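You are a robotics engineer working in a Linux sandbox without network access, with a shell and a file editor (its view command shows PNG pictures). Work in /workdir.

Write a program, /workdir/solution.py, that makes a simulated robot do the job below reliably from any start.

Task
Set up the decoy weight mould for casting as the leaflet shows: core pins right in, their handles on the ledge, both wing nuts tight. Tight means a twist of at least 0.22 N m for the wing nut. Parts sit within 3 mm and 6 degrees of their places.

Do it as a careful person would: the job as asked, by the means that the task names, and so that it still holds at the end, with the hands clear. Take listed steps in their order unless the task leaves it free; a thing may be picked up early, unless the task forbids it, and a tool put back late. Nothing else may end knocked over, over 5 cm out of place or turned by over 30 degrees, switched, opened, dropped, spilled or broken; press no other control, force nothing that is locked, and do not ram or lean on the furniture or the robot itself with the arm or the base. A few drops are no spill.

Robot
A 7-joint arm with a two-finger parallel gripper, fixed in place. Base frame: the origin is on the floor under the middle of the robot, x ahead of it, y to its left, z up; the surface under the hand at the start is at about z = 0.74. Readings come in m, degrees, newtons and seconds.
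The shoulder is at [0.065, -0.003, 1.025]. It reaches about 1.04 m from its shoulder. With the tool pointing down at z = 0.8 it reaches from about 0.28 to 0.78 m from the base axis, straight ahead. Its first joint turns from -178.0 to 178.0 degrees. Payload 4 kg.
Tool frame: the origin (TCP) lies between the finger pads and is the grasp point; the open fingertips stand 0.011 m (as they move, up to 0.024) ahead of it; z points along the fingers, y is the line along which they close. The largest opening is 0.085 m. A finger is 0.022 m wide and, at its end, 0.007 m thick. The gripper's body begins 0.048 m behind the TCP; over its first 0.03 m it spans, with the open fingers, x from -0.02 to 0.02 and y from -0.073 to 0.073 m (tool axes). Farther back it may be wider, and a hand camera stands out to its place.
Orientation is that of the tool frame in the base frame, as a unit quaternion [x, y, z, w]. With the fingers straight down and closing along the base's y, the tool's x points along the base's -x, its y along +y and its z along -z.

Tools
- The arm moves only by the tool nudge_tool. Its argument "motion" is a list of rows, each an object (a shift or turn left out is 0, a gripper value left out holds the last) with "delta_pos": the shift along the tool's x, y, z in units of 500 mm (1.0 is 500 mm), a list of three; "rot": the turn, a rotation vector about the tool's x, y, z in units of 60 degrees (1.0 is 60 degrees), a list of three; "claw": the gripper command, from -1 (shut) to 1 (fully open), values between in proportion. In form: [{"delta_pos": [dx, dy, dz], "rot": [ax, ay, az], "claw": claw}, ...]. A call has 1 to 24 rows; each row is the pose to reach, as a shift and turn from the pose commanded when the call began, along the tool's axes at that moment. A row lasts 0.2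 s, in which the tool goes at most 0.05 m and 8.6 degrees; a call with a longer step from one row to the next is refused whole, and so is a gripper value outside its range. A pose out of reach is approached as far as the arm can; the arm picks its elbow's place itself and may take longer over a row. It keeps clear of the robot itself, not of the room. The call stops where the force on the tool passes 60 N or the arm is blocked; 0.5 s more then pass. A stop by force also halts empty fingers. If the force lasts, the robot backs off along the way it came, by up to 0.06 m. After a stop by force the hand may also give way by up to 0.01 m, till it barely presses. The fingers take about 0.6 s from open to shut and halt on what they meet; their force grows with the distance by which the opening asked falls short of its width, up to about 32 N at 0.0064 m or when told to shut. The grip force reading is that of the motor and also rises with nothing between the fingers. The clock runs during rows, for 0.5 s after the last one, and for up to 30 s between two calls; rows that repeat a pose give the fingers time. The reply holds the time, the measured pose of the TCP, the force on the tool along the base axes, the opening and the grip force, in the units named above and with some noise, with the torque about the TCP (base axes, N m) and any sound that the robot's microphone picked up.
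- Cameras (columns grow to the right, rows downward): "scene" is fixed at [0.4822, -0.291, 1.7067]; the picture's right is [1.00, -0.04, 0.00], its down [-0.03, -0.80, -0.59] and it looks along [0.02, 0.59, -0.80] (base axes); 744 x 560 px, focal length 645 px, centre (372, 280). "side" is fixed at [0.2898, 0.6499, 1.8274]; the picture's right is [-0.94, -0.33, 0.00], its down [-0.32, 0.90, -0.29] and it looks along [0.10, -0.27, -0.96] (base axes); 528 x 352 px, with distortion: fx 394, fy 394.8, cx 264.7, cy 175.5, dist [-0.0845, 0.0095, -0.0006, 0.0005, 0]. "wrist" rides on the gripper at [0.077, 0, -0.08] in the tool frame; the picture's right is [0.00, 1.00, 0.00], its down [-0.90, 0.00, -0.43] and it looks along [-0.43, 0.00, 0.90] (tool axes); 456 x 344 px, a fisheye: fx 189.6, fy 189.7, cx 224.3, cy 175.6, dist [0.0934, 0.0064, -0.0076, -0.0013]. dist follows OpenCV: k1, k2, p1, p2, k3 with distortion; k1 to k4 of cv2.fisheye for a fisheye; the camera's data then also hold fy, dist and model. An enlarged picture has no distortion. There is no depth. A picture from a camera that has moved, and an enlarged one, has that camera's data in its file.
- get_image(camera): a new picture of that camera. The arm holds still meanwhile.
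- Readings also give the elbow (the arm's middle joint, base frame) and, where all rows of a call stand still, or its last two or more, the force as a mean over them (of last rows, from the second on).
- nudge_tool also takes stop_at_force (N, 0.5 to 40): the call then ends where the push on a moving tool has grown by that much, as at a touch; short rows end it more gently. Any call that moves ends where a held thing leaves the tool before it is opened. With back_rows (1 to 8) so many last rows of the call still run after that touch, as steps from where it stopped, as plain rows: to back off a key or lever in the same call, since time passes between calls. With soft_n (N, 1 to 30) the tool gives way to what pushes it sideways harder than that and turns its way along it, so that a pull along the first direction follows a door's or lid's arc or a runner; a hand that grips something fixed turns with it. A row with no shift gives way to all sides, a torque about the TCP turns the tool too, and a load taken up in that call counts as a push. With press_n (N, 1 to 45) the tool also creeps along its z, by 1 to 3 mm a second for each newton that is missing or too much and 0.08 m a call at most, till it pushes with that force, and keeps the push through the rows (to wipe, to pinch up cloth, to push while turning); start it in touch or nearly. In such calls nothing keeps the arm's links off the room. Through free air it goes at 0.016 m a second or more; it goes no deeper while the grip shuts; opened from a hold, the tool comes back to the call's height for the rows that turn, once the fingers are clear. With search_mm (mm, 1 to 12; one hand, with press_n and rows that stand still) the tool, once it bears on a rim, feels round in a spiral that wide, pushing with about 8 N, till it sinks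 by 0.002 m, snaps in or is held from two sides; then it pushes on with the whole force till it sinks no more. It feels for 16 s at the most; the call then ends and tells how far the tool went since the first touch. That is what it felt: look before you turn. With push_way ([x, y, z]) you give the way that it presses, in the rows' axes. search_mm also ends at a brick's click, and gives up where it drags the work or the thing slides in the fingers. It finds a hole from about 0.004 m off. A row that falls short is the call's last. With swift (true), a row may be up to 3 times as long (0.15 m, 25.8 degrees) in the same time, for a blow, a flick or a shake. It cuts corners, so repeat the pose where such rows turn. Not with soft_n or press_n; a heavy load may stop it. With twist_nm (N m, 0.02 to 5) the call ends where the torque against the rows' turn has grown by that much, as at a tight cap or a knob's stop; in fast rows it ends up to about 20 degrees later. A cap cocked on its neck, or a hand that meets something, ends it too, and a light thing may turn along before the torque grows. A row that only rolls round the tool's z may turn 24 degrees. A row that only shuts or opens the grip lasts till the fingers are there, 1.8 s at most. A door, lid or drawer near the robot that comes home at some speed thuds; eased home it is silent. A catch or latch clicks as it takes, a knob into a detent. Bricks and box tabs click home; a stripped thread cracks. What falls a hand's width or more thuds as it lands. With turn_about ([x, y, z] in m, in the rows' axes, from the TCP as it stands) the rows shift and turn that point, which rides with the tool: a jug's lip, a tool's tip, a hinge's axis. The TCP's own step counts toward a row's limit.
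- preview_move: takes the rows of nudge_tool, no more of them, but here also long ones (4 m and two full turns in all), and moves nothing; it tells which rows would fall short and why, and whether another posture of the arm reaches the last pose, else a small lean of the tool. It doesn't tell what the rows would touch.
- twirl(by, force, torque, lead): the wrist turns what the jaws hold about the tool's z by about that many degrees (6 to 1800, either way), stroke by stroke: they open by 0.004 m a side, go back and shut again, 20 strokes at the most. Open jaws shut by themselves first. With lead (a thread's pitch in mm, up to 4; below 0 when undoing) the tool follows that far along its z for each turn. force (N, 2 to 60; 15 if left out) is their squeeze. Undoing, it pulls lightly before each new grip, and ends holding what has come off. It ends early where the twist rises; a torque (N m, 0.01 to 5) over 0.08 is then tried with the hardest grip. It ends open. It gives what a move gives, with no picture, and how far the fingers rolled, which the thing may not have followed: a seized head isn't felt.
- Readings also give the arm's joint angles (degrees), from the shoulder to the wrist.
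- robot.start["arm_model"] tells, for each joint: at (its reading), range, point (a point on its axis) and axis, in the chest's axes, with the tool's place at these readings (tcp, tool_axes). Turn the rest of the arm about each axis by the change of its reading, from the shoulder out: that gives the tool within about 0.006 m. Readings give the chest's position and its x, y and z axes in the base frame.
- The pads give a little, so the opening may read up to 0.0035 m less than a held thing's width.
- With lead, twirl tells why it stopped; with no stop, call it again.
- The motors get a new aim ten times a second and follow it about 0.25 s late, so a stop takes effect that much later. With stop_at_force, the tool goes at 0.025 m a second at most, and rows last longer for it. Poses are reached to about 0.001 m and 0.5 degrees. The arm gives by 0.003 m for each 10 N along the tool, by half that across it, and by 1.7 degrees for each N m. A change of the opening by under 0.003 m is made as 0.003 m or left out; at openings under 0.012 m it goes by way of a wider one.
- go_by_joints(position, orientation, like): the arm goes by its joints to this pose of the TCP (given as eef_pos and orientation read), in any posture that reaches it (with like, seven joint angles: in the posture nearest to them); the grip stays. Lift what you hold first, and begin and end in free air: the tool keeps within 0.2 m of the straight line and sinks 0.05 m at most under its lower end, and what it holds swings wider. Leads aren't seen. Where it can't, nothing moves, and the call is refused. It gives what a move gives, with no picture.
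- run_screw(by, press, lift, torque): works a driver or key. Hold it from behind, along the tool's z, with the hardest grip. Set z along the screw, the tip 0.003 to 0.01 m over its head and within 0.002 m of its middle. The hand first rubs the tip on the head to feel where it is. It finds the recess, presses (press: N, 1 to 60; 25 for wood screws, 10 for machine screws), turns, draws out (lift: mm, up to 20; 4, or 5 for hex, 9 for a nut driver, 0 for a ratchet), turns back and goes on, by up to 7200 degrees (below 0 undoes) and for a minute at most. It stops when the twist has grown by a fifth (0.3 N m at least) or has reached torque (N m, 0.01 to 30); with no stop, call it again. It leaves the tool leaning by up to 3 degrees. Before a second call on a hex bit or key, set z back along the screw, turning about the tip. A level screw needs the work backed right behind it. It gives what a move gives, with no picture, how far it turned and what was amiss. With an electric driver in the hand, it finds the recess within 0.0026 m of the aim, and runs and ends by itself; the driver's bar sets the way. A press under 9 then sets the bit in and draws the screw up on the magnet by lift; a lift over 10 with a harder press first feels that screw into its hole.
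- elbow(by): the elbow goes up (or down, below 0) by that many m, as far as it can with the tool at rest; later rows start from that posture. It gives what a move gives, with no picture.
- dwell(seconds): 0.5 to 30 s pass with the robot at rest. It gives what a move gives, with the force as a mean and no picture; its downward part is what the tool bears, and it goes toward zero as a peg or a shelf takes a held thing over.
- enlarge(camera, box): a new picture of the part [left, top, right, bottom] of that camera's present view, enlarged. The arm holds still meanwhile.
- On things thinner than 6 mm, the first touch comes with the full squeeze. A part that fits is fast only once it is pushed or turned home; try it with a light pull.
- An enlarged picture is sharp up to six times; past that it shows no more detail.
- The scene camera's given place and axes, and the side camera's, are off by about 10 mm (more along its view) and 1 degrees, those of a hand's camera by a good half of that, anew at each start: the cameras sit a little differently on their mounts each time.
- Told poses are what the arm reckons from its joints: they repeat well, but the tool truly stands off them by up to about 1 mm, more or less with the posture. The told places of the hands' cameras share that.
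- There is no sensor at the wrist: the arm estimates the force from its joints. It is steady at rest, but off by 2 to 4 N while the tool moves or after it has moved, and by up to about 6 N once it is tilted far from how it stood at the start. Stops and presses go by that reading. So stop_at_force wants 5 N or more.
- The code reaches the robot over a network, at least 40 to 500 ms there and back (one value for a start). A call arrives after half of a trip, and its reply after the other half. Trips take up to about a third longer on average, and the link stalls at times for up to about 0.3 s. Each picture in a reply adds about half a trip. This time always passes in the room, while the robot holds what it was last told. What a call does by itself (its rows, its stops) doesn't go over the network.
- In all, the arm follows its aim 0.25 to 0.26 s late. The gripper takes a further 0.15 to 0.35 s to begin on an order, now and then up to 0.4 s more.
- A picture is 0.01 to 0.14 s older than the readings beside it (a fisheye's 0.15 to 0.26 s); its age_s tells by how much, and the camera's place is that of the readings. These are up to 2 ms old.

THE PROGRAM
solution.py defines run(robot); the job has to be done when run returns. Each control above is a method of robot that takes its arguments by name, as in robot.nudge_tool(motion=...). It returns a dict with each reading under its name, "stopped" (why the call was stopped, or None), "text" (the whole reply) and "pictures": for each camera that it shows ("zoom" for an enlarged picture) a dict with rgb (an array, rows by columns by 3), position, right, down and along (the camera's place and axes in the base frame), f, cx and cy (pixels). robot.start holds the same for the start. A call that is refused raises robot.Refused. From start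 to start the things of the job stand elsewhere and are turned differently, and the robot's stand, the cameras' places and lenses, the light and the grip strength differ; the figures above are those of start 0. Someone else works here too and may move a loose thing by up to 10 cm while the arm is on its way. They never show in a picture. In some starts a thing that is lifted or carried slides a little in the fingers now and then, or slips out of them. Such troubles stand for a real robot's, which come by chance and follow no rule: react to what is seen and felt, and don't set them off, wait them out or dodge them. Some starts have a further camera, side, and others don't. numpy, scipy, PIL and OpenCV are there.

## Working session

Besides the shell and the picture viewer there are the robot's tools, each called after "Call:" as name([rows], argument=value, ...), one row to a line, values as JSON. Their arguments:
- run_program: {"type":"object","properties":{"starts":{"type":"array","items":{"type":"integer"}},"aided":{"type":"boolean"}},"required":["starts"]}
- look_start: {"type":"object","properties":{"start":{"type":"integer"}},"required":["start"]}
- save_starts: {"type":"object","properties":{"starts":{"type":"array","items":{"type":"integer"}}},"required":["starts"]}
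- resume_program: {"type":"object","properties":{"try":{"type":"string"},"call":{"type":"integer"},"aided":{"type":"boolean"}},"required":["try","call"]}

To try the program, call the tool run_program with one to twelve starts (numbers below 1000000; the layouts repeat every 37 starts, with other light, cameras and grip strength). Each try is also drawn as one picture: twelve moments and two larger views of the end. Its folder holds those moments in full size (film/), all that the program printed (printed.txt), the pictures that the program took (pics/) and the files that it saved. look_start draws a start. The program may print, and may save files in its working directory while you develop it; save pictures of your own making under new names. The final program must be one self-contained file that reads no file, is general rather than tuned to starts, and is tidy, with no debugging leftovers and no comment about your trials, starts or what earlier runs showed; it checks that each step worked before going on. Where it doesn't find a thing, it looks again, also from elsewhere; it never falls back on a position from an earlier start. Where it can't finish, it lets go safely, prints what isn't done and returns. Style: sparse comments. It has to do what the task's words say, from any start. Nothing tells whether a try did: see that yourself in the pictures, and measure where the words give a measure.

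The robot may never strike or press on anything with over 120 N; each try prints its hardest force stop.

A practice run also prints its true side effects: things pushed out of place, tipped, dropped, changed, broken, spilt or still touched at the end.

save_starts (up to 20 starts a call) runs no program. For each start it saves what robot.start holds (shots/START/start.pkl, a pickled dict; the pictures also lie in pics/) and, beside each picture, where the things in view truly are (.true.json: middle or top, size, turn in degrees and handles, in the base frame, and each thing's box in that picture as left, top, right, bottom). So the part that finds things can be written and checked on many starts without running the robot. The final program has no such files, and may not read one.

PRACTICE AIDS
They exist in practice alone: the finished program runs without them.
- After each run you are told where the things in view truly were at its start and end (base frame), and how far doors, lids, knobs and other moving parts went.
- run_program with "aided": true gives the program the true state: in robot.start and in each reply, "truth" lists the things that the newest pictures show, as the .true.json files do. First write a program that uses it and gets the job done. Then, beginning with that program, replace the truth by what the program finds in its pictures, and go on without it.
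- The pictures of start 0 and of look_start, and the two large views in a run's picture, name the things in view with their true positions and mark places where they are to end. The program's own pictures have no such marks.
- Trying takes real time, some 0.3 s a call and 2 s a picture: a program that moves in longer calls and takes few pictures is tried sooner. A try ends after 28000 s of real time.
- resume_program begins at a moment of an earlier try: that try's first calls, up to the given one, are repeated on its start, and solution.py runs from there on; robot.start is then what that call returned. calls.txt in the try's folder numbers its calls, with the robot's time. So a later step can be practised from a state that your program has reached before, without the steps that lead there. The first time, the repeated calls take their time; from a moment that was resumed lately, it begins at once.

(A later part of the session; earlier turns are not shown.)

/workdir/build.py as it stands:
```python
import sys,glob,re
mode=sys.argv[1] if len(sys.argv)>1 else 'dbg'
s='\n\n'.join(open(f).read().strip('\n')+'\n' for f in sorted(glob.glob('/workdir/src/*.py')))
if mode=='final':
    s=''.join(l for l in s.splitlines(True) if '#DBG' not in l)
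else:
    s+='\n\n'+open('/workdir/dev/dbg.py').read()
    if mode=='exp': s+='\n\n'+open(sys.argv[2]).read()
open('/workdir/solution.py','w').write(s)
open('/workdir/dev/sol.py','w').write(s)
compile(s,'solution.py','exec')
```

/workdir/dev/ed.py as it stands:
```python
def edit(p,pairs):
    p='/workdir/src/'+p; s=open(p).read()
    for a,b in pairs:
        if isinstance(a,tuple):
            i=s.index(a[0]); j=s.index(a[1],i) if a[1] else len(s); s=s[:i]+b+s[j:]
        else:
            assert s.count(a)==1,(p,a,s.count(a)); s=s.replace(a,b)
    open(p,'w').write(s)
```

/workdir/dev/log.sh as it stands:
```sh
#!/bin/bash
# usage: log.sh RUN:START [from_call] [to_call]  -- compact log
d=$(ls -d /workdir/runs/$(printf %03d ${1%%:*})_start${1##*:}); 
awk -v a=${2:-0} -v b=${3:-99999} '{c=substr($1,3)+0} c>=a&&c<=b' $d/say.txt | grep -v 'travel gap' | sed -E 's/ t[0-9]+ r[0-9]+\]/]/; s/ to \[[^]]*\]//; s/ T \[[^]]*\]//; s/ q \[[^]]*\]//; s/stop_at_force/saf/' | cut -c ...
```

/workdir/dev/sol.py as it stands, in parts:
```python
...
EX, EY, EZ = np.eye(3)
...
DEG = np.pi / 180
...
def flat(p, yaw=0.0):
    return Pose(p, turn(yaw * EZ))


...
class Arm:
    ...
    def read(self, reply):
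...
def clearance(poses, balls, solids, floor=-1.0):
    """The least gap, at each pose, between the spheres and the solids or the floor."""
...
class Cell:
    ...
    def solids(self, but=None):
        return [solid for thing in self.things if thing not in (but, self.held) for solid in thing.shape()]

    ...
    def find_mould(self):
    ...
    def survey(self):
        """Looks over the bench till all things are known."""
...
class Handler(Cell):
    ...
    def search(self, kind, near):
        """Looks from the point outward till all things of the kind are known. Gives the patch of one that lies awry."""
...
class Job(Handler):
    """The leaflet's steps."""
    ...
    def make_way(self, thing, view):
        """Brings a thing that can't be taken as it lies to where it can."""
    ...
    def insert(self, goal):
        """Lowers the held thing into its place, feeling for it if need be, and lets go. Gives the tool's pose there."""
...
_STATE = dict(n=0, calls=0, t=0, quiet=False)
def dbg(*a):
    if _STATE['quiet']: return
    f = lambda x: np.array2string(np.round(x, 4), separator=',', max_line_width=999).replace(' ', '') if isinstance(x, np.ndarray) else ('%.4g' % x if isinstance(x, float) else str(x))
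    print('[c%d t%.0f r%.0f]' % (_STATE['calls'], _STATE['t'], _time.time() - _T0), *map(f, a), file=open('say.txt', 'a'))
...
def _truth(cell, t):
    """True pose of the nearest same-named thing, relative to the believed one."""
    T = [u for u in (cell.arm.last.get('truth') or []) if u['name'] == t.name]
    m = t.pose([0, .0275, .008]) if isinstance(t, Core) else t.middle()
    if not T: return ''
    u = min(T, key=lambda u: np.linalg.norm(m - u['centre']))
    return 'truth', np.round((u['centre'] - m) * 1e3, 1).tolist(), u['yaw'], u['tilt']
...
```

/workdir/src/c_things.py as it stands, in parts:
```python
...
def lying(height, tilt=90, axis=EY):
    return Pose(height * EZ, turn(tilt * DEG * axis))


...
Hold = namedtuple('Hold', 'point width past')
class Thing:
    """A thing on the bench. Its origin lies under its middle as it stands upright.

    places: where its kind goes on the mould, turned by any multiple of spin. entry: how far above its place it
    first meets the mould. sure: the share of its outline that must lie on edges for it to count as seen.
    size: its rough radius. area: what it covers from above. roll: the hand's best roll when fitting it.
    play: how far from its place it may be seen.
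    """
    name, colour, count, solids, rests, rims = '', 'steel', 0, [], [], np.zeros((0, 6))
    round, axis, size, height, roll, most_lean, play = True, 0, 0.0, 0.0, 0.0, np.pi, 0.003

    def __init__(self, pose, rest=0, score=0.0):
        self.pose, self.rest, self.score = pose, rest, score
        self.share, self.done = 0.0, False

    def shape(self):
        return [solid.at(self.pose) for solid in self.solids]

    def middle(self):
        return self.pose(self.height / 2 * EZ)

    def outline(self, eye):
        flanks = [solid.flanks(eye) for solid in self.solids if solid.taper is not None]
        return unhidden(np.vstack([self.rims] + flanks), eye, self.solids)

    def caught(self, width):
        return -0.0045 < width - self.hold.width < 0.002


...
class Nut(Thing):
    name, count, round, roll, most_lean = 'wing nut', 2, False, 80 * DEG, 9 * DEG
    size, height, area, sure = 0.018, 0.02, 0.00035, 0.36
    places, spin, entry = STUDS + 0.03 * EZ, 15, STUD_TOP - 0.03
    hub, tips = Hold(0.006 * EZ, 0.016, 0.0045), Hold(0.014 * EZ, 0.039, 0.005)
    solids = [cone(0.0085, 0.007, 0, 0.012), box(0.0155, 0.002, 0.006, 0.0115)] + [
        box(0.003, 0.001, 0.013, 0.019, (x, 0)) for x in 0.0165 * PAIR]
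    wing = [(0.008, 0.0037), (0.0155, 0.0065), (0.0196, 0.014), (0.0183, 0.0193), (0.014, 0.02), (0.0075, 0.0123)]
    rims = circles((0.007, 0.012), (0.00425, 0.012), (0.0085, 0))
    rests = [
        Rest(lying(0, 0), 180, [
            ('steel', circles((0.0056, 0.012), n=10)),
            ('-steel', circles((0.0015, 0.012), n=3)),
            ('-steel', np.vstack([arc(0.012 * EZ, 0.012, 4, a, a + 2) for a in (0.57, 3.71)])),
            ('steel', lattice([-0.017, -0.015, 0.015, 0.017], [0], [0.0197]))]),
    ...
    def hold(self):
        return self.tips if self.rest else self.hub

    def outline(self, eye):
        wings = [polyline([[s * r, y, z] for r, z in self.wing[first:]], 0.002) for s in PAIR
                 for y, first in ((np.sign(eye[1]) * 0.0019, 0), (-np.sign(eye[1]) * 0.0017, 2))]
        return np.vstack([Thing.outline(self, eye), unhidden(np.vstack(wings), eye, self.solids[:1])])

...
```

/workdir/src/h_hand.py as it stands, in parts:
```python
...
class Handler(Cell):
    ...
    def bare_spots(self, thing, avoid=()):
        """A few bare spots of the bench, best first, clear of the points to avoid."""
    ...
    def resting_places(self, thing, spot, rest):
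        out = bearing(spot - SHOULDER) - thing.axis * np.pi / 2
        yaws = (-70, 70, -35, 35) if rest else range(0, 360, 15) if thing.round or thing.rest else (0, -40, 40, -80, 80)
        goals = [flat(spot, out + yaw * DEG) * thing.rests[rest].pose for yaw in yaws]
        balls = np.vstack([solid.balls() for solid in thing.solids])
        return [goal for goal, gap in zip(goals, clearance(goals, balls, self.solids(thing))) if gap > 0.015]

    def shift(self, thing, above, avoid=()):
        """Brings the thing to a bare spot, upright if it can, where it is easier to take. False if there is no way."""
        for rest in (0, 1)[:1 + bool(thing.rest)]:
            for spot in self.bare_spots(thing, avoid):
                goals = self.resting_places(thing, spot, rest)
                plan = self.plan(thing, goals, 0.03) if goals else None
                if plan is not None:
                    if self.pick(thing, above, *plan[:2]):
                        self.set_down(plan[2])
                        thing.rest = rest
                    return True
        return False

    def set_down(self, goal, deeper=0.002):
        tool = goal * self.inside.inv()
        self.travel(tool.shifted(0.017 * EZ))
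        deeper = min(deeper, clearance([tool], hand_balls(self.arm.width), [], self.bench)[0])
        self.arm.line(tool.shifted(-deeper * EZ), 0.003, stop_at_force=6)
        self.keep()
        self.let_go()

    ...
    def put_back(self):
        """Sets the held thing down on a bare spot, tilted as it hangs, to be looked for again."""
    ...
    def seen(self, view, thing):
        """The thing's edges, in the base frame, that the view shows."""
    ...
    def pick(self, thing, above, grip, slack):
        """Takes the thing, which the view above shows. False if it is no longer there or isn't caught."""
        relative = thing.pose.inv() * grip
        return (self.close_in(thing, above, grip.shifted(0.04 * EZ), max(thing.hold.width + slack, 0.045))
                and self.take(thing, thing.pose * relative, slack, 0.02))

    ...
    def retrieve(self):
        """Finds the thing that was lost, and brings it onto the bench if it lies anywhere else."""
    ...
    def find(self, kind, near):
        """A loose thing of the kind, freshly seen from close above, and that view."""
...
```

Call:
run_program(starts=[272,230,231,225], aided=true)

```text
start 272: the program ran to its end; ended at 1034 s after 511 calls; force stops 0; side effects: none; picture: runs/031_start272/film.png
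truly, at the start (base frame, m): guide pin middle [0.38, 0.537, 0.76], turned -34.0 degrees; guide pin middle [0.463, 0.481, 0.76], turned -34.0 degrees; core pin middle [0.276, 0.511, 0.748], turned 63.0 degrees; pouring cup middle [0.576, 0.464, 0.755], turned 18.0 degrees; core pin middle [0.3, 0.406, 0.748], turned -20.0 degrees; pouring cup middle [0.535, 0.576, 0.755], turned 179.0 degrees; core pin middle [0.364, 0.383, 0.748], turned -38.0 degrees; pouring cup middle [0.526, 0.231, 0.755], turned -47.0 degrees; core pin middle [0.421, 0.264, 0.748], turned -13.0 degrees; pouring cup middle [0.489, 0.301, 0.755], turned -42.0 degrees; mould top middle [0.954, 0.085, 0.751], turned -56.0 degrees; brass collar middle [0.74, 0.164, 0.744], turned 66.0 degrees; brass collar middle [0.628, 0.159, 0.744], turned 174.0 degrees; wing nut middle [0.587, 0.129, 0.75], turned 156.0 degrees; wing nut middle [0.727, 0.054, 0.75], turned -89.0 degrees
truly, at the end (base frame, m): guide pin middle [0.38, 0.537, 0.76], turned -34.0 degrees; guide pin middle [0.463, 0.481, 0.76], turned -34.0 degrees; core pin middle [0.276, 0.511, 0.748], turned 63.0 degrees; pouring cup middle [0.576, 0.464, 0.755], turned 18.0 degrees; core pin middle [0.3, 0.406, 0.748], turned -20.0 degrees; pouring cup middle [0.535, 0.576, 0.755], turned 179.0 degrees; core pin middle [0.364, 0.383, 0.748], turned -38.0 degrees; pouring cup middle [0.527, 0.232, 0.755], turned -45.0 degrees; core pin middle [0.421, 0.264, 0.748], turned -13.0 degrees; pouring cup middle [0.489, 0.301, 0.755], turned -42.0 degrees; mould top middle [0.643, 0.319, 0.777], turned -45.0 degrees; brass collar middle [0.709, 0.253, 0.792], turned 65.0 degrees; brass collar middle [0.577, 0.383, 0.792], turned -164.0 degrees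; wing nut middle [0.578, 0.383, 0.806], turned -46.0 degrees; wing nut middle [0.708, 0.253, 0.806], turned 128.0 degrees; decoy weight mould leaflet middle [0.834, 0.481, 0.873], turned -26.0 degrees
The mould is set up.

start 230: the program ran to its end; ended at 779 s after 383 calls; force stops 0; side effects: none; picture: runs/031_start230/film.png
truly, at the start (base frame, m): guide pin middle [0.369, 0.521, 0.76], turned -65.0 degrees; guide pin middle [0.662, 0.328, 0.756], turned -177.0 degrees; core pin middle [0.279, 0.412, 0.748], turned 97.0 degrees; pouring cup middle [0.506, 0.168, 0.755], turned -47.0 degrees; core pin middle [0.32, 0.339, 0.748], turned -56.0 degrees; pouring cup middle [0.511, 0.437, 0.751], turned -63.0 degrees; core pin middle [0.352, 0.298, 0.748], turned -42.0 degrees; pouring cup middle [0.417, 0.205, 0.755], turned 119.0 degrees; core pin middle [0.392, 0.266, 0.748], turned -42.0 degrees; pouring cup middle [0.621, 0.438, 0.755], turned -161.0 degrees; mould top middle [0.964, 0.046, 0.751], turned -91.0 degrees; brass collar middle [0.764, 0.066, 0.744], turned 146.0 degrees; brass collar middle [0.761, 0.293, 0.744], turned 22.0 degrees; wing nut middle [0.742, 0.014, 0.75], turned -120.0 degrees; wing nut middle [0.751, -0.136, 0.75], turned -52.0 degrees; pin block middle [0.41, 0.485, 0.746], turned -65.0 degrees
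truly, at the end (base frame, m): guide pin middle [0.369, 0.521, 0.76], turned -65.0 degrees; guide pin middle [0.662, 0.328, 0.756], turned -177.0 degrees; core pin middle [0.279, 0.412, 0.748], turned 97.0 degrees; pouring cup middle [0.506, 0.168, 0.755], turned -47.0 degrees; core pin middle [0.32, 0.339, 0.748], turned -56.0 degrees; pouring cup middle [0.511, 0.437, 0.751], turned -63.0 degrees; core pin middle [0.352, 0.298, 0.748], turned -42.0 degrees; pouring cup middle [0.417, 0.205, 0.755], turned 119.0 degrees; core pin middle [0.392, 0.266, 0.748], turned -42.0 degrees; pouring cup middle [0.621, 0.438, 0.755], turned -161.0 degrees; mould top middle [0.643, 0.248, 0.777], turned 135.0 degrees; brass collar middle [0.709, 0.184, 0.792], turned 161.0 degrees; brass collar middle [0.578, 0.312, 0.792], turned 21.0 degrees; wing nut middle [0.708, 0.183, 0.806], turned -85.0 degrees; wing nut middle [0.578, 0.313, 0.806], turned -65.0 degrees; decoy weight mould leaflet middle [0.855, 0.451, 0.873], turned -49.0 degrees
The mould is set up.

start 231: the program ran to its end; ended at 698 s after 326 calls; force stops 0; side effects: none; picture: runs/031_start231/film.png
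truly, at the start (base frame, m): guide pin middle [0.509, 0.533, 0.76], turned -60.0 degrees; guide pin middle [0.559, 0.446, 0.76], turned -60.0 degrees; core pin middle [0.252, 0.419, 0.748], turned -160.0 degrees; pouring cup middle [0.453, 0.207, 0.755], turned 112.0 degrees; core pin middle [0.354, 0.394, 0.748], turned -73.0 degrees; pouring cup middle [0.306, 0.568, 0.755], turned 30.0 degrees; core pin middle [0.413, 0.364, 0.748], turned -41.0 degrees; pouring cup middle [0.78, 0.292, 0.755], turned -141.0 degrees; core pin middle [0.455, 0.287, 0.748], turned -28.0 degrees; pouring cup middle [0.582, 0.19, 0.755], turned 79.0 degrees; mould top middle [0.97, 0.034, 0.751], turned -171.0 degrees; brass collar middle [0.829, 0.313, 0.744], turned -13.0 degrees; brass collar middle [0.616, 0.063, 0.744], turned -103.0 degrees; wing nut middle [0.704, -0.011, 0.75], turned 144.0 degrees; wing nut middle [0.714, 0.047, 0.75], turned -32.0 degrees
truly, at the end (base frame, m): guide pin middle [0.509, 0.533, 0.76], turned -60.0 degrees; guide pin middle [0.559, 0.446, 0.76], turned -60.0 degrees; core pin middle [0.252, 0.419, 0.748], turned -160.0 degrees; pouring cup middle [0.453, 0.207, 0.755], turned 112.0 degrees; core pin middle [0.354, 0.394, 0.748], turned -73.0 degrees; pouring cup middle [0.306, 0.568, 0.755], turned 30.0 degrees; core pin middle [0.413, 0.364, 0.748], turned -41.0 degrees; pouring cup middle [0.78, 0.292, 0.755], turned -141.0 degrees; core pin middle [0.455, 0.287, 0.748], turned -28.0 degrees; pouring cup middle [0.582, 0.19, 0.755], turned 79.0 degrees; mould top middle [0.678, 0.284, 0.777], turned 135.0 degrees; brass collar middle [0.613, 0.349, 0.792], turned 2.0 degrees; brass collar middle [0.744, 0.218, 0.792], turned -89.0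 degrees; wing nut middle [0.744, 0.218, 0.806], turned 98.0 degrees; wing nut middle [0.614, 0.348, 0.806], turned -77.0 degrees; pin block middle [0.553, 0.5, 0.746], turned -60.0 degrees
The mould is set up.

start 225: the program ran to its end; ended at 766 s after 378 calls; force stops 0; side effects: none; picture: runs/031_start225/film.png
truly, at the start (base frame, m): guide pin middle [0.334, 0.509, 0.76], turned -50.0 degrees; guide pin middle [0.398, 0.432, 0.76], turned -50.0 degrees; core pin middle [0.193, 0.461, 0.748], turned 103.0 degrees; pouring cup middle [0.188, 0.581, 0.755], turned -173.0 degrees; core pin middle [0.266, 0.431, 0.748], turned -35.0 degrees; pouring cup middle [0.507, 0.633, 0.755], turned -115.0 degrees; core pin middle [0.281, 0.374, 0.748], turned -38.0 degrees; pouring cup middle [0.63, 0.39, 0.755], turned -73.0 degrees; core pin middle [0.332, 0.321, 0.748], turned 1.0 degrees; pouring cup middle [0.424, 0.589, 0.755], turned -75.0 degrees; mould top middle [0.861, 0.062, 0.751], turned -133.0 degrees; brass collar middle [0.507, 0.218, 0.744], turned -21.0 degrees; brass collar middle [0.391, 0.219, 0.744], turned -60.0 degrees; wing nut middle [0.618, 0.106, 0.75], turned -155.0 degrees; wing nut middle [0.678, 0.053, 0.75], turned 170.0 degrees
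truly, at the end (base frame, m): guide pin middle [0.334, 0.509, 0.76], turned -50.0 degrees; guide pin middle [0.398, 0.432, 0.76], turned -50.0 degrees; core pin middle [0.193, 0.461, 0.748], turned 103.0 degrees; pouring cup middle [0.188, 0.581, 0.755], turned -173.0 degrees; core pin middle [0.266, 0.431, 0.748], turned -35.0 degrees; pouring cup middle [0.507, 0.633, 0.755], turned -115.0 degrees; core pin middle [0.281, 0.374, 0.748], turned -38.0 degrees; pouring cup middle [0.63, 0.39, 0.755], turned -73.0 degrees; core pin middle [0.332, 0.321, 0.748], turned 1.0 degrees; pouring cup middle [0.424, 0.589, 0.755], turned -75.0 degrees; mould top middle [0.573, 0.319, 0.777], turned 135.0 degrees; brass collar middle [0.508, 0.384, 0.792], turned -5.0 degrees; brass collar middle [0.638, 0.254, 0.792], turned -59.0 degrees; wing nut middle [0.638, 0.253, 0.806], turned 88.0 degrees; wing nut middle [0.508, 0.383, 0.806], turned 134.0 degrees; pin block middle [0.383, 0.485, 0.746], turned -50.0 degrees
The mould is set up.
```

```bash
cd /workdir && for d in runs/031_start*; do echo "== $d"; grep -E "TROUBLE|draw|thud|crack|PLACED|gather|plan wing" $d/say.txt | sed -E 's/ t[0-9]+ r[0-9]+\]/]/; s/ to \[[^]]*\]//; s/ T \[[^]]*\]//; s/ q \[[^]]*\]//' | cut -c1-110 | head -26; done
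```

```text
== runs/031_start225
[c36] plan wing nut lean 13 slack 0.018 cost 0.7088
[c41] plan wing nut lean 18 slack 0.018 cost 0.6734
[c53] PLACED 0.8044 -79.57
[c57] draw 0.1794 11 (-0.075, 0) None
[c124] gather wing nut width 0.01467 z 7.772e-16 lean 37 slack 0.02
[c131] TROUBLE a wing nut slipped out of the fingers
[c151] gather wing nut width 0.016 z 7.772e-16 lean -18 slack 0.02
[c164] plan wing nut lean 0 slack 0.018 cost 1.347
[c254] plan wing nut lean 0 slack 0.018 cost 0.6574
[c268] plan wing nut lean 0 slack 0.018 cost 0.6875
[c278] plan wing nut lean 0 slack 0.018 cost 1.589
[c286] TROUBLE a wing nut slipped out of the fingers
[c293] plan wing nut lean 0 slack 0.018 cost 1.479
== runs/031_start230
[c35] plan wing nut lean 24 slack 0.018 cost 0.4268
[c46] PLACED 0.8259 -67.53
[c48] plan wing nut lean 13 slack 0.018 cost 0.4571
[c58] PLACED 0.7824 -77.15
[c62] draw 1.615 21 (0.026, 0) wing nut
[c66] gather wing nut width 0.01447 z 0.008 lean 37 slack 0.02
[c76] draw 1.615 21 (0.026, 0) wing nut
[c78] gather wing nut width 0.01701 z 1.554e-15 lean -22 slack 0.02
[c92] draw 1.615 21 (0.026, 0) wing nut
[c94] plan wing nut lean 30 slack 0.018 cost 1.429
[c108] draw 1.614 13 (0.026, 0) None
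[c118] draw 1.426 9 (0.026, 0) None
[c129] draw 0.3171 15 (-0.075, 0) None
[c165] TROUBLE a brass collar slipped out of the fingers
[c208] plan wing nut lean 0 slack 0.018 cost 1.334
[c295] plan wing nut lean 0 slack 0.018 cost 1.708
== runs/031_start231
[c33] plan wing nut lean 24 slack 0.018 cost 0.5324
[c44] PLACED 0.8259 68.04
[c47] plan wing nut lean 13 slack 0.018 cost 0.5117
[c57] PLACED 0.7832 -66.14
[c61] draw 0.3883 23 (-0.075, 0) None
[c126] gather wing nut width 0.01492 z -5.107e-15 lean 37 slack 0.02
[c140] plan wing nut lean 0 slack 0.018 cost 1.631
[c227] plan wing nut lean 37 slack 0.018 cost 1.672
[c240] plan wing nut lean 4 slack 0.018 cost 1.453
== runs/031_start272
[c36] plan wing nut lean 18 slack 0.018 cost 0.5045
[c47] PLACED 0.8062 -72.69
[c49] plan wing nut lean 13 slack 0.018 cost 0.2587
[c59] PLACED 0.782 83.92
[c63] draw 4.329 13 (0.032, 0.08) wing nut
[c67] gather wing nut width 0.01497 z 0.008 lean 37 slack 0.02
[c77] draw 4.31 13 (0.032, 0.08) wing nut
[c81] gather wing nut width 0.01478 z 0.008 lean 37 slack 0.02
[c95] draw 3.157 13 (0.032, 0.08) None
[c105] draw 0.3553 17 (-0.075, 0) None
[c124] TROUBLE a mould top slipped out of the fingers
[c128] gather mould top width 0.05898 z 2.387e-14 lean 0 slack 0.02
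[c214] plan wing nut lean 0 slack 0.018 cost 1.474
[c301] gather wing nut width 0.01507 z 6.217e-15 lean -22 slack 0.02
[c307] TROUBLE a wing nut slipped out of the fingers
[c314] plan wing nut lean 13 slack 0.018 cost 0.7915
[c327] plan wing nut lean 0 slack 0.018 cost 0.5729
[c340] gather wing nut width 0.01693 z -1.221e-15 lean 0 slack 0.02
[c353] plan wing nut lean 52 slack 0.018 cost 1.377
[c362] plan wing nut lean 52 slack 0.018 cost 1.297
[c371] plan wing nut lean 52 slack 0.018 cost 1.334
[c380] plan wing nut lean 52 slack 0.018 cost 1.248
[c389] plan wing nut lean 52 slack 0.018 cost 0.9827
[c398] plan wing nut lean 0 slack 0.018 cost 0.6125
[c405] TROUBLE a wing nut could not be taken
[c414] plan wing nut lean 0 slack 0.018 cost 0.597
```

```bash
cd /workdir && W=165 bash dev/log.sh 31:272 307 405 | grep -vE "rows [0-9]+  err" | cut -c1-165 | head -70
```

```text
[c307] TROUBLE a wing nut slipped out of the fingers
[c309] scan 72 [('wing nut', 1, [1.0, 0.77], [78.5, -78.1, -2.8]), ('guide pin', 0, [0.85, 0.36], [334.8, -518.7, -4.0])]
[c312] sight 74 [-0.21,-0.08,-0.22,0.61,0.56,-0.38] 0.6392
[c312] confirm 74 brass collar 0 [1.01,0.04,-0.02] 0.5227 0 [0.8,-0.,-0.2] ('truth', [0.7, 0.4, -0.0], 65.0, 0)
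[c314] scan 75 [('wing nut', 1, [1.0, 0.44], [78.9, -77.8, -2.8])]
[c314] plan wing nut lean 13 slack 0.018 cost 0.7915
[c316] standoff 76 wing nut snap [0.2,-0.84,0.] 0.5286 both [0.02,-0.54,-0.8,0.,0.,4.92] 0.457 ('truth', [0.1, -0.2, -0.2], -155.0, 96)
[c318] rows 5 {'saf': 8} err [-0.2,0.4,0.1] [-0.1,0.2,-0.1] F [-1.9,-0.7,0.2] w 0.0572  
[c319] gripped 0.04 off [-0.31,-0.05,-0.44]
[c320] rows 5 {'saf': 20} err [-0.3,0.3,0.5] [0.1,-0.1,0.] F [-1.6,1.8,-0.3] w 0.04  
[c323] rows 7 {'saf': 6} err [-0.,-0.2,1.6] [-0.2,-0.4,0.1] F [-2.5,-1.9,1.4] w 0.04  
[c327] scan 77 [('wing nut', 1, [1.0, 0.6], [23.4, -9.4, -2.8])]
[c327] plan wing nut lean 0 slack 0.018 cost 0.5729
[c329] standoff 78 wing nut snap [0.05,0.17,0.] 0.3982 both [0.02,0.24,-0.14,0.,0.,-9.71] 0.4007 ('truth', [0.6, 1.4, -0.2], -98.0, 96)
[c331] rows 5 {'saf': 8} err [0.2,-0.6,-0.] [-0.,0.,0.1] F [-1.2,-0.6,1.2] w 0.0572  
[c332] gripped 0.0152 off [0.81,0.45,0.11]
[c336] scan 79 [('wing nut', 1, [0.98, 0.32], [-19.0, 8.1, -2.8])]
[c338] scan 80 [('pouring cup', 0, [0.85, 0.44], [-0.2, 0.1, 0.0]), ('wing nut', 1, [0.93, 0.42], [-18.5, 8.0, -2.8]), ('guide pin', 0, [0.84, 0.37], [118.1, -333.5,
[c340] scan 81 [('wing nut', 1, [1.0, 0.37], [-19.4, 9.2, -2.8]), ('guide pin', 0, [0.88, 0.28], [101.4, -353.7, -4.0])]
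[c340] patch 81 wing nut 500 [0.5679,0.1376,0.748]
[c340] gather wing nut width 0.01693 z -1.221e-15 lean 0 slack 0.02
[c343] rows 10 {'saf': 8} err [-0.3,-0.5,-0.5] [0.,0.,0.2] F [-0.8,-0.4,0.4] w 0.0372  
[c344] gripped 0.016 off [-0.6,-0.13,0.47]
[c345] rows 11 {'saf': 20} err [-0.8,-0.2,0.1] [0.,0.,0.] F [0.7,2.3,-0.3] w 0.016  
[c347] rows 9 {'saf': 6} err [0.3,0.5,0.5] [-0.2,-0.,-0.1] F [-0.6,-0.4,3.3] w 0.016  
[c351] scan 82 [('pouring cup', 0, [0.85, 0.51], [-0.2, 0.8, 0.0]), ('wing nut', 1, [1.0, 0.58], [13.7, -7.0, -2.8]), ('guide pin', 0, [0.87, 0.35], [128.7, -358.1, 
[c353] scan 83 [('wing nut', 1, [1.0, 0.37], [13.8, -7.7, -2.8])]
[c353] plan wing nut lean 52 slack 0.018 cost 1.377
[c355] standoff 84 wing nut snap [-0.83,0.96,0.] 0.4154 both [-0.9,0.22,-2.29,0.,0.,-8.11] 0.2665 ('truth', [0.2, 1.7, -0.2], -170.0, 96)
[c357] rows 5 {'saf': 8} err [0.8,-0.2,-0.5] [0.2,0.1,-0.1] F [-1.9,1.,2.3] w 0.0572  
[c358] gripped 0 off [0.76,-0.21,-0.38]
[c362] scan 85 [('wing nut', 1, [1.0, 0.44], [32.4, -12.8, -2.8])]
[c362] plan wing nut lean 52 slack 0.018 cost 1.297
[c364] standoff 86 wing nut snap [-0.61,0.51,0.] 0.3809 both [-0.53,-0.05,-2.35,0.,0.,3.48] 0.353 ('truth', [0.6, 0.8, -0.2], -163.0, 96)
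[c366] rows 5 {'saf': 8} err [0.2,0.,-0.6] [-0.2,-0.2,0.] F [0.3,1.,2.1] w 0.0572  
[c367] gripped 0 off [0.72,0.27,-0.68]
[c371] scan 87 [('wing nut', 1, [1.0, 0.48], [50.0, -18.6, -2.8]), ('guide pin', 0, [0.93, 0.37], [187.2, -363.4, -4.0])]
[c371] plan wing nut lean 52 slack 0.018 cost 1.334
[c373] standoff 88 wing nut snap [-0.38,0.02,0.] 0.2945 both [0.27,0.04,-0.7,0.,0.,21.14] 0.3552 ('truth', [0.0, 0.6, -0.2], -169.0, 96)
[c375] rows 5 {'saf': 8} err [0.4,0.1,0.2] [-0.1,-0.,-0.] F [-0.5,2.4,2.6] w 0.0572  
[c376] gripped 0 off [0.53,-0.14,-0.02]
[c380] scan 89 [('wing nut', 1, [1.0, 0.5], [68.5, -25.6, -2.8]), ('guide pin', 0, [0.99, 0.26], [218.8, -308.7, -4.0]), ('guide pin', 0, [0.92, 0.27], [206.0, -368.
[c380] plan wing nut lean 52 slack 0.018 cost 1.248
[c382] standoff 90 wing nut snap [-0.6,0.32,0.] 0.3573 both [-0.47,0.01,-1.29,0.,0.,4.74] 0.3462 ('truth', [0.5, 0.6, -0.2], -163.0, 96)
[c384] rows 5 {'saf': 8} err [-0.,0.1,-0.2] [0.2,-0.1,-0.2] F [-0.2,0.5,1.8] w 0.0572  
[c385] gripped 0 off [0.46,-0.29,0.05]
[c389] scan 91 [('wing nut', 1, [1.0, 0.4], [-48.7, 47.7, -2.8])]
[c389] plan wing nut lean 52 slack 0.018 cost 0.9827
[c391] standoff 92 wing nut snap [-1.42,-0.06,0.] 0.2822 both [-0.48,-0.02,-2.18,0.,0.,4.14] 0.3238 ('truth', [-0.3, 1.3, -0.2], -139.0, 96)
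[c393] rows 5 {'saf': 8} err [-0.1,0.1,0.7] [0.3,0.,-0.] F [-0.9,1.4,1.8] w 0.0572  
[c394] gripped 0 off [0.69,-0.65,-0.28]
[c398] scan 93 [('wing nut', 1, [1.0, 0.45], [-27.2, 55.9, -2.8]), ('guide pin', 0, [0.89, 0.32], [241.0, -359.1, -4.0]), ('guide pin', 0, [0.88, 0.3], [232.3, -381.
[c398] plan wing nut lean 0 slack 0.018 cost 0.6125
[c400] standoff 94 wing nut snap [0.07,0.1,0.] 0.3073 both [0.06,0.04,0.05,0.,0.,3.73] 0.3763 ('truth', [0.2, 1.1, -0.2], -113.0, 96)
[c402] rows 5 {'saf': 8} err [-0.4,-0.1,-0.6] [0.1,-0.1,-0.1] F [0.3,-0.7,2.5] w 0.0572  
[c403] gripped 0.0152 off [-0.38,0.61,-0.1]
[c405] TROUBLE a wing nut could not be taken
```

```bash
cd /workdir && W=165 bash dev/log.sh 31:272 405 440 | grep -vE "rows [0-9]+  err|sight|confirm" | cut -c1-150 | head -16; cat > /tmp/t2.py <<'EOF'
import glob,re
for f in sorted(glob.glob('/workdir/runs/*/say.txt')):
    L=open(f).read().splitlines(); lean=None
    for i,l in enumerate(L):
        m=re.search(r'plan (.*) lean (\S+)',l)
        if m: lean=m.group(2)
        m=re.search(r"\[c(\d+).*standoff (\d+) (wing nut|guide pin|pouring cup) .* both (\[.*?\]) (\S+) \('truth', (\[.*\]), (\S+), (\d+)\)",l)
        if m and int(m.group(8))>45:
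            g=next((x for x in L[i:i+14] if 'gripped' in x),'')
            nxt=next((x for x in L[i+1:] if 'standoff' in x and m.group(3) in x),'')
            print(f.split('/')[-2],m.group(1),'v',m.group(2),m.group(3),'lean',lean,'share',m.group(5),'err',m.group(6),'yaw',m.group(7),'->',g.split('gripped')[-1][:8],'next tilt',nxt[-4:])
EOF
python3 /tmp/t2.py
```

```text
[c405] TROUBLE a wing nut could not be taken
[c410] scan 97 [('wing nut', 1, [1.0, 0.4], [16.4, 28.6, -2.8])]
[c412] scan 98 [('wing nut', 1, [1.0, 0.56], [16.6, 28.7, -2.8])]
[c414] scan 99 [('wing nut', 1, [1.0, 0.41], [16.4, 29.0, -2.8])]
[c414] plan wing nut lean 0 slack 0.018 cost 0.597
[c416] standoff 100 wing nut snap [0.17,-0.38,0.] 0.3983 both [-0.07,-0.07,-0.5,0.,0.,1.96] 0.3845 ('truth', [0.6, 1.0, -0.2], -114.0, 96)
[c418] rows 5 {'saf': 8} err [-0.,0.,0.6] [-0.4,-0.,-0.1] F [-1.1,-0.6,1.1] w 0.0572  
[c419] gripped 0.004 off [0.13,-0.63,-0.46]
[c423] scan 101 [('wing nut', 0, [1.0, 0.48], [-12.5, 48.2, 0.0])]
[c425] scan 102 [('wing nut', 0, [1.0, 0.61], [-11.9, 48.0, 0.0])]
[c427] scan 103 [('wing nut', 0, [1.0, 0.56], [-12.1, 48.4, 0.0]), ('guide pin', 0, [0.98, 0.28], [231.1, -311.6, -4.0])]
[c427] plan wing nut lean 0 slack 0.018 cost 1.384
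[c429] standoff 104 wing nut snap [-0.49,-0.29,0.] 0.4978 both [-0.38,-0.3,0.11,0.,0.,-2.32] 0.4689 ('truth', [0.1, 0.6, -0.0], -25.0, 0)
[c431] rows 5 {'saf': 8} err [-0.3,-0.2,-0.2] [0.1,-0.,-0.] F [2.,-1.2,1.] w 0.034  
[c432] gripped 0.016 off [-0.,0.5,-0.1]
[c433] rows 5 {'saf': 20} err [0.1,-0.5,0.3] [0.,0.,0.] F [0.,-1.7,0.] w 0.016  
019_start8 430 v 92 pouring cup lean -13 share 0.6007 err [0.9, -0.4, -0.6] yaw -63.0 ->  0.0253  next tilt , 0)
020_start1 403 v 129 wing nut lean 0 share 0.3732 err [1.2, 0.2, 0.0] yaw 164.0 ->  0.0152  next tilt , 0)
020_start1 540 v 148 wing nut lean 13 share 0.4374 err [0.9, 0.3, 0.0] yaw -115.0 ->  0.026 o next tilt  96)
020_start1 549 v 150 wing nut lean 0 share 0.4774 err [0.9, 0.3, 0.0] yaw -122.0 ->  0.0397  next tilt  96)
020_start1 563 v 155 wing nut lean 0 share 0.3522 err [1.7, -0.3, 0.0] yaw -151.0 ->  0.0397  next tilt  96)
020_start1 576 v 157 wing nut lean 0 share 0.5043 err [0.5, 0.1, 0.0] yaw -98.0 ->  0.0149  next tilt , 0)
020_start1 830 v 192 pouring cup lean -13 share 0.5561 err [1.0, -0.4, -0.5] yaw -87.0 ->  0.0251  next tilt , 0)
020_start1 907 v 209 pouring cup lean 0 share 0.3749 err [55.2, -0.8, -3.8] yaw 85.0 ->  next tilt 
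020_start3 175 v 67 guide pin lean 0 share 0.3843 err [-0.4, 1.1, 0.1] yaw 130.0 ->  0.01 of next tilt 
022_start3 552 v 131 pouring cup lean -13 share 0.44 err [-0.5, 1.2, -0.7] yaw -128.0 ->  0.0244  next tilt , 0)
023_start18 573 v 136 pouring cup lean -13 share 0.6151 err [0.2, -1.4, -0.5] yaw -3.0 ->  0.0245  next tilt , 0)
025_start85 480 v 112 pouring cup lean -13 share 0.3356 err [-1.7, -1.4, -0.2] yaw 174.0 ->  0.026 o next tilt , 0)
025_start86 472 v 113 pouring cup lean -13 share 0.5395 err [-1.0, -0.2, -0.5] yaw -101.0 ->  0.0244  next tilt , 0)
026_start126 450 v 107 pouring cup lean 0 share 0.4372 err [-8.1, -62.8, -2.9] yaw -149.0 ->  next tilt  75)
026_start126 458 v 111 pouring cup lean -18 share 0.3327 err [-0.7, -0.9, 0.4] yaw -146.0 ->  0.0261  next tilt , 0)
026_start130 409 v 94 pouring cup lean 0 share 0.3441 err [69.1, -17.3, -4.3] yaw 124.0 ->  next tilt  84)
026_start130 417 v 98 pouring cup lean 0 share 0.3697 err [-1.1, -1.1, -1.1] yaw 124.0 ->  0.0244  next tilt  84)
026_start130 429 v 100 pouring cup lean -13 share 0.5608 err [-1.4, -0.7, -1.1] yaw -120.0 ->  0.0244  next tilt , 0)
027_start119 495 v 117 pouring cup lean -13 share 0.4506 err [-0.4, -0.4, -0.6] yaw -63.0 ->  0.0244  next tilt , 0)
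029_start193 501 v 114 pouring cup lean -13 share 0.5418 err [0.1, -1.3, -0.6] yaw -63.0 ->  0.0248  next tilt , 0)
029_start193 549 v 128 pouring cup lean -13 share 0.566 err [-0.2, -1.0, -0.6] yaw -83.0 ->  0.0244  next tilt , 0)
029_start194 438 v 104 pouring cup lean 13 share 0.3694 err [-37.1, 70.8, -3.5] yaw -150.0 ->  next tilt , 0)
029_start194 510 v 125 pouring cup lean -13 share 0.5003 err [0.5, 0.4, -0.2] yaw -87.0 ->  0.0252  next tilt , 0)
031_start225 256 v 61 wing nut lean 0 share 0.4232 err [-0.1, -0.5, -0.5] yaw -123.0 ->  0.0151  next tilt  96)
031_start225 270 v 65 wing nut lean 0 share 0.4351 err [-0.2, -0.3, -0.5] yaw -134.0 ->  0.0137  next tilt , 0)
031_start272 316 v 76 wing nut lean 13 share 0.457 err [0.1, -0.2, -0.2] yaw -155.0 ->  0.04 of next tilt  96)
031_start272 329 v 78 wing nut lean 0 share 0.4007 err [0.6, 1.4, -0.2] yaw -98.0 ->  0.0152  next tilt  96)
031_start272 355 v 84 wing nut lean 52 share 0.2665 err [0.2, 1.7, -0.2] yaw -170.0 ->  0 off [ next tilt  96)
031_start272 364 v 86 wing nut lean 52 share 0.353 err [0.6, 0.8, -0.2] yaw -163.0 ->  0 off [ next tilt  96)
031_start272 373 v 88 wing nut lean 52 share 0.3552 err [0.0, 0.6, -0.2] yaw -169.0 ->  0 off [ next tilt  96)
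031_start272 382 v 90 wing nut lean 52 share 0.3462 err [0.5, 0.6, -0.2] yaw -163.0 ->  0 off [ next tilt  96)
031_start272 391 v 92 wing nut lean 52 share 0.3238 err [-0.3, 1.3, -0.2] yaw -139.0 ->  0 off [ next tilt  96)
031_start272 400 v 94 wing nut lean 0 share 0.3763 err [0.2, 1.1, -0.2] yaw -113.0 ->  0.0152  next tilt  96)
031_start272 416 v 100 wing nut lean 0 share 0.3845 err [0.6, 1.0, -0.2] yaw -114.0 ->  0.004 o next tilt , 0)
```

```bash
cd /workdir && cat > /tmp/e1.py <<'EOF'
import sys; sys.path.insert(0,'/workdir/dev')
from ed import edit
edit('c_things.py',[
("""    play: how far from its place it may be seen.
""","""    play: how far from its place it may be seen. stood: its pose over the bench when let go to stand it up.
"""),
("""0.0, 0.0, 0.0, np.pi, 0.003
""","""0.0, 0.0, 0.0, np.pi, 0.003
    stood = lying(0, 0)
"""),
("""Hold(0.014 * EZ, 0.039, 0.005)
""","""Hold(0.014 * EZ, 0.039, 0.005)
    stood = lying(0.009, 16, EX)
"""),
("""        return self.tips if self.rest else self.hub
""","""        return self.tips if self.rest else self.hub

    def caught(self, width):
        # Squeezed by its wing tips, it tends to roll till the fingers meet its hub.
        return self.hub.width - 0.0045 < width < self.hold.width + 0.002
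"""),
])
edit('h_hand.py',[
("""        goals = [flat(spot, out + yaw * DEG) * thing.rests[rest].pose for yaw in yaws]
""","""        pose = thing.stood if thing.rest > rest else thing.rests[rest].pose
        goals = [flat(spot, out + yaw * DEG) * pose for yaw in yaws]
"""),
("""                plan = self.plan(thing, goals, 0.03) if goals else None
""","""                plan = self.plan(thing, goals, 0.03, 0, most_lean) if goals else None
"""),
("""        for rest in (0, 1)[:1 + bool(thing.rest)]:
""","""        most_lean = 31 * DEG if isinstance(thing, Nut) and thing.rest else np.pi
        for rest in (0, 1)[:1 + bool(thing.rest)]:
"""),
])
EOF
python3 /tmp/e1.py && cat > dev/e_right.py <<'EOF'
def run(robot):
    job = Job(robot)
    job.find_mould(); job.survey()
    g = np.random.default_rng(int(robot.start['pictures']['wrist']['f'] * 100))
    _STATE['budget'] = 900
    def topple(kind, thing, view):
        if kind is Nut: thing.hub, thing.axis = Nut.tips, 1
        plan = None
        spots = [p for p in job.bare_spots(thing)]
        for k in g.permutation(len(spots)):
            goals = [flat(spots[k], y * DEG) * lying(0.022 if kind is Nut else 0.012, 62, EX) for y in g.permutation(np.arange(0, 360, 30))[:3]]
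            balls = np.vstack([s.balls() for s in thing.solids])
            goals = [q for q, gap in zip(goals, clearance(goals, balls, job.solids(thing))) if gap > 0.03]
            plan = job.plan(thing, goals, 0.03) if goals else None
            if plan: break
        try:
            if plan and job.pick(thing, view, *plan[:2]):
                job.set_down(plan[2])
        finally:
            if kind is Nut: del thing.hub, thing.axis
        dbg('TOPPLED', kind.name, bool(plan))
    for kind in (Pin, Nut, Nut, Pin, Nut, Nut, Pin, Nut, Nut, Nut):
        if _STATE['calls'] > 620: break
        near = job.base.pose.p
        try:
            thing, view = job.find(kind, near)
            topple(kind, thing, view)
            near = thing.middle()
            for attempt in range(9):
                job.things = [t for t in job.things if not (isinstance(t, kind) and t is not thing and False)]
                thing.score = max(thing.score, 1.4)
                thing, view = job.find(kind, near)
                dbg('STATE', kind.name, attempt, 'rest', thing.rest, _truth(job, thing))
                if not thing.rest: break
                job.make_way(thing, view)
                near = thing.middle()
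        except Trouble as t:
            dbg('TROUBLE', t)
            if job.held is not None: job.put_back()
            if job.lost is not None: job.retrieve()
EOF
python3 build.py exp dev/e_right.py
```

```text
(no output)
```

Call:
run_program(starts=[227,228,232,240], aided=true)

```text
start 227: the program ran to its end; ended at 1028 s after 508 calls; force stops 0; side effects: none; picture: runs/032_start227/film.png
truly, at the start (base frame, m): guide pin middle [0.315, 0.512, 0.76], turned -45.0 degrees; guide pin middle [0.373, 0.381, 0.756], turned -4.0 degrees; core pin middle [0.18, 0.447, 0.748], turned 144.0 degrees; pouring cup middle [0.138, 0.538, 0.755], turned -96.0 degrees; core pin middle [0.177, 0.377, 0.748], turned -44.0 degrees; pouring cup middle [0.616, 0.351, 0.755], turned -166.0 degrees; core pin middle [0.253, 0.328, 0.748], turned -42.0 degrees; pouring cup middle [0.33, 0.653, 0.755], turned 22.0 degrees; core pin middle [0.36, 0.167, 0.748], turned -126.0 degrees; pouring cup middle [0.316, 0.433, 0.755], turned -72.0 degrees; mould top middle [0.723, 0.036, 0.751], turned 152.0 degrees; brass collar middle [0.557, 0.088, 0.744], turned 22.0 degrees; brass collar middle [0.513, 0.143, 0.744], turned 16.0 degrees; wing nut middle [0.477, 0.025, 0.75], turned -122.0 degrees; wing nut middle [0.686, -0.085, 0.75], turned 174.0 degrees; pin block middle [0.366, 0.492, 0.746], turned -45.0 degrees
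truly, at the end (base frame, m): guide pin middle [0.315, 0.513, 0.76], turned -49.0 degrees; guide pin middle [0.569, 0.39, 0.756], turned -98.0 degrees; core pin middle [0.18, 0.447, 0.748], turned 144.0 degrees; pouring cup middle [0.138, 0.538, 0.755], turned -96.0 degrees; core pin middle [0.177, 0.377, 0.748], turned -44.0 degrees; pouring cup middle [0.616, 0.351, 0.755], turned -166.0 degrees; core pin middle [0.253, 0.328, 0.748], turned -42.0 degrees; pouring cup middle [0.33, 0.653, 0.755], turned 22.0 degrees; core pin middle [0.36, 0.167, 0.748], turned -126.0 degrees; pouring cup middle [0.316, 0.433, 0.755], turned -72.0 degrees; mould top middle [0.723, 0.036, 0.751], turned 152.0 degrees; brass collar middle [0.557, 0.088, 0.744], turned 22.0 degrees; brass collar middle [0.513, 0.143, 0.744], turned 16.0 degrees; wing nut middle [0.57, -0.029, 0.747], turned -6.0 degrees; wing nut middle [0.483, 0.038, 0.75], turned -79.0 degrees; pin block middle [0.364, 0.489, 0.746], turned -49.0 degrees

start 228: the program crashed; ended at 307 s after 147 calls; force stops 0; side effects: none; picture: runs/032_start228/film.png
truly, at the start (base frame, m): guide pin middle [0.644, 0.378, 0.76], turned -87.0 degrees; guide pin middle [0.541, 0.218, 0.756], turned 60.0 degrees; core pin middle [0.459, 0.38, 0.748], turned -128.0 degrees; pouring cup middle [0.52, 0.019, 0.755], turned -2.0 degrees; core pin middle [0.501, 0.319, 0.748], turned 92.0 degrees; pouring cup middle [0.756, 0.009, 0.755], turned -21.0 degrees; core pin middle [0.465, 0.263, 0.748], turned -81.0 degrees; pouring cup middle [0.731, 0.13, 0.755], turned -141.0 degrees; core pin middle [0.471, 0.121, 0.748], turned -110.0 degrees; pouring cup middle [0.667, 0.157, 0.755], turned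 45.0 degrees; mould top middle [0.604, -0.172, 0.751], turned -169.0 degrees; brass collar middle [0.77, -0.272, 0.744], turned -29.0 degrees; brass collar middle [0.681, -0.408, 0.744], turned -72.0 degrees; wing nut middle [0.408, -0.048, 0.75], turned 35.0 degrees; wing nut middle [0.434, -0.136, 0.75], turned -171.0 degrees
truly, at the end (base frame, m): guide pin middle [0.644, 0.378, 0.76], turned -87.0 degrees; guide pin middle [0.42, 0.029, 0.756], turned 2.0 degrees; core pin middle [0.459, 0.38, 0.748], turned -128.0 degrees; pouring cup middle [0.52, 0.019, 0.755], turned -2.0 degrees; core pin middle [0.501, 0.319, 0.748], turned 92.0 degrees; pouring cup middle [0.756, 0.009, 0.755], turned -21.0 degrees; core pin middle [0.465, 0.263, 0.748], turned -81.0 degrees; pouring cup middle [0.731, 0.13, 0.755], turned -141.0 degrees; core pin middle [0.471, 0.121, 0.748], turned -110.0 degrees; pouring cup middle [0.667, 0.157, 0.755], turned 45.0 degrees; mould top middle [0.604, -0.172, 0.751], turned -169.0 degrees; brass collar middle [0.77, -0.272, 0.744], turned -29.0 degrees; brass collar middle [0.681, -0.408, 0.744], turned -72.0 degrees; wing nut middle [0.423, -0.241, 0.75], turned 122.0 degrees; wing nut middle [0.434, -0.136, 0.75], turned -171.0 degrees; pin block middle [0.669, 0.329, 0.746], turned -87.0 degrees
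Traceback (most recent call last):
  File "solution.py", line 2041, in run
    job.make_way(thing, view)
    ~~~~~~~~~~~~^^^^^^^^^^^^^
  File "solution.py", line 1675, in make_way
    self.move_aside(thing, view)
    ~~~~~~~~~~~~~~~^^^^^^^^^^^^^
  File "solution.py", line 1679, in move_aside
    if self.shift(thing, view, avoid):
       ~~~~~~~~~~^^^^^^^^^^^^^^^^^^^^
  File "solution.py", line 1379, in shift
    self.set_down(plan[2])
    ~~~~~~~~~~~~~^^^^^^^^^
  File "solution.py", line 1386, in set_down
    self.travel(tool.shifted(0.017 * EZ))
    ~~~~~~~~~~~^^^^^^^^^^^^^^^^^^^^^^^^^^
  File "solution.py", line 1030, in travel
    raise Trouble('the arm was stopped on its way')
<run_path>.Trouble: the arm was stopped on its way

During handling of the above exception, another exception occurred:

Traceback (most recent call last):
  File "solution.py", line 2046, in run
    if job.lost is not None: job.retrieve()
                             ~~~~~~~~~~~~^^
  File "solution.py", line 1527, in retrieve
    patch = self.search(kind, near)
  File "solution.py", line 1507, in search
    view = self.overview() if on_mould else self.view(point, 0.25 if point is near else 0.3, 0.15)
                                            ~~~~~~~~~^^^^^^^^^^^^^^^^^^^^^^^^^^^^^^^^^^^^^^^^^^^^^
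  File "solution.py", line 1061, in view
    self.travel(pose, OPEN)
    ~~~~~~~~~~~^^^^^^^^^^^^
  File "solution.py", line 1030, in travel
    raise Trouble('the arm was stopped on its way')
<run_path>.Trouble: the arm was stopped on its way

start 232: the program ran to its end; ended at 1023 s after 461 calls; force stops 1, the hardest at 60 N; side effects: none; picture: runs/032_start232/film.png
truly, at the start (base frame, m): guide pin middle [0.296, 0.603, 0.76], turned -44.0 degrees; guide pin middle [0.368, 0.533, 0.76], turned -44.0 degrees; core pin middle [0.144, 0.543, 0.748], turned 41.0 degrees; pouring cup middle [0.236, 0.583, 0.755], turned -142.0 degrees; core pin middle [0.217, 0.44, 0.748], turned 131.0 degrees; pouring cup middle [0.533, 0.491, 0.755], turned 151.0 degrees; core pin middle [0.3, 0.447, 0.748], turned -45.0 degrees; pouring cup middle [0.3, 0.387, 0.755], turned 136.0 degrees; core pin middle [0.441, 0.257, 0.748], turned -60.0 degrees; pouring cup middle [0.308, 0.334, 0.755], turned 52.0 degrees; mould top middle [0.756, 0.151, 0.751], turned 31.0 degrees; brass collar middle [0.735, -0.064, 0.744], turned -166.0 degrees; brass collar middle [0.34, 0.247, 0.744], turned -152.0 degrees; wing nut middle [0.498, 0.204, 0.75], turned -86.0 degrees; wing nut middle [0.569, 0.1, 0.75], turned 6.0 degrees; pin block middle [0.347, 0.584, 0.746], turned -44.0 degrees
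truly, at the end (base frame, m): guide pin middle [0.296, 0.603, 0.76], turned -44.0 degrees; guide pin middle [0.36, 0.421, 0.756], turned -65.0 degrees; core pin middle [0.144, 0.543, 0.748], turned 41.0 degrees; pouring cup middle [0.236, 0.583, 0.755], turned -142.0 degrees; core pin middle [0.217, 0.44, 0.748], turned 131.0 degrees; pouring cup middle [0.533, 0.491, 0.755], turned 151.0 degrees; core pin middle [0.3, 0.447, 0.748], turned -45.0 degrees; pouring cup middle [0.3, 0.387, 0.755], turned 136.0 degrees; core pin middle [0.441, 0.257, 0.748], turned -60.0 degrees; pouring cup middle [0.308, 0.334, 0.755], turned 52.0 degrees; mould top middle [0.756, 0.151, 0.751], turned 31.0 degrees; brass collar middle [0.735, -0.064, 0.744], turned -166.0 degrees; brass collar middle [0.34, 0.247, 0.744], turned -152.0 degrees; wing nut middle [0.601, 0.141, 0.747], turned 68.0 degrees; wing nut middle [0.657, -0.092, 0.75], turned 116.0 degrees

start 240: the program ran to its end; ended at 461 s after 220 calls; force stops 0; side effects: none; picture: runs/032_start240/film.png
truly, at the start (base frame, m): guide pin middle [0.507, 0.211, 0.76], turned -75.0 degrees; guide pin middle [0.412, -0.11, 0.756], turned 116.0 degrees; core pin middle [0.392, 0.337, 0.748], turned 46.0 degrees; pouring cup middle [0.388, 0.221, 0.755], turned -153.0 degrees; core pin middle [0.411, 0.153, 0.748], turned -90.0 degrees; pouring cup middle [0.562, 0.331, 0.755], turned 53.0 degrees; core pin middle [0.399, 0.107, 0.748], turned -86.0 degrees; pouring cup middle [0.578, -0.18, 0.755], turned -47.0 degrees; core pin middle [0.313, -0.038, 0.748], turned 173.0 degrees; pouring cup middle [0.318, 0.273, 0.755], turned -4.0 degrees; mould top middle [0.611, -0.463, 0.751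], turned 79.0 degrees; brass collar middle [0.51, -0.428, 0.744], turned 48.0 degrees; brass collar middle [0.413, -0.33, 0.744], turned 32.0 degrees; wing nut middle [0.333, -0.257, 0.75], turned 66.0 degrees; wing nut middle [0.39, -0.438, 0.75], turned -102.0 degrees; pin block middle [0.541, 0.168, 0.746], turned -75.0 degrees
truly, at the end (base frame, m): guide pin middle [0.507, 0.211, 0.76], turned -75.0 degrees; guide pin middle [0.512, -0.33, 0.756], turned 38.0 degrees; core pin middle [0.392, 0.337, 0.748], turned 46.0 degrees; pouring cup middle [0.388, 0.221, 0.755], turned -153.0 degrees; core pin middle [0.411, 0.153, 0.748], turned -90.0 degrees; pouring cup middle [0.562, 0.331, 0.755], turned 53.0 degrees; core pin middle [0.399, 0.107, 0.748], turned -86.0 degrees; pouring cup middle [0.578, -0.18, 0.755], turned -47.0 degrees; core pin middle [0.313, -0.038, 0.748], turned 173.0 degrees; pouring cup middle [0.318, 0.273, 0.755], turned -4.0 degrees; mould top middle [0.611, -0.463, 0.751], turned 79.0 degrees; brass collar middle [0.51, -0.428, 0.744], turned 48.0 degrees; brass collar middle [0.413, -0.33, 0.744], turned 32.0 degrees; wing nut middle [0.333, -0.257, 0.75], turned 66.0 degrees; wing nut middle [0.39, -0.438, 0.75], turned -102.0 degrees
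```

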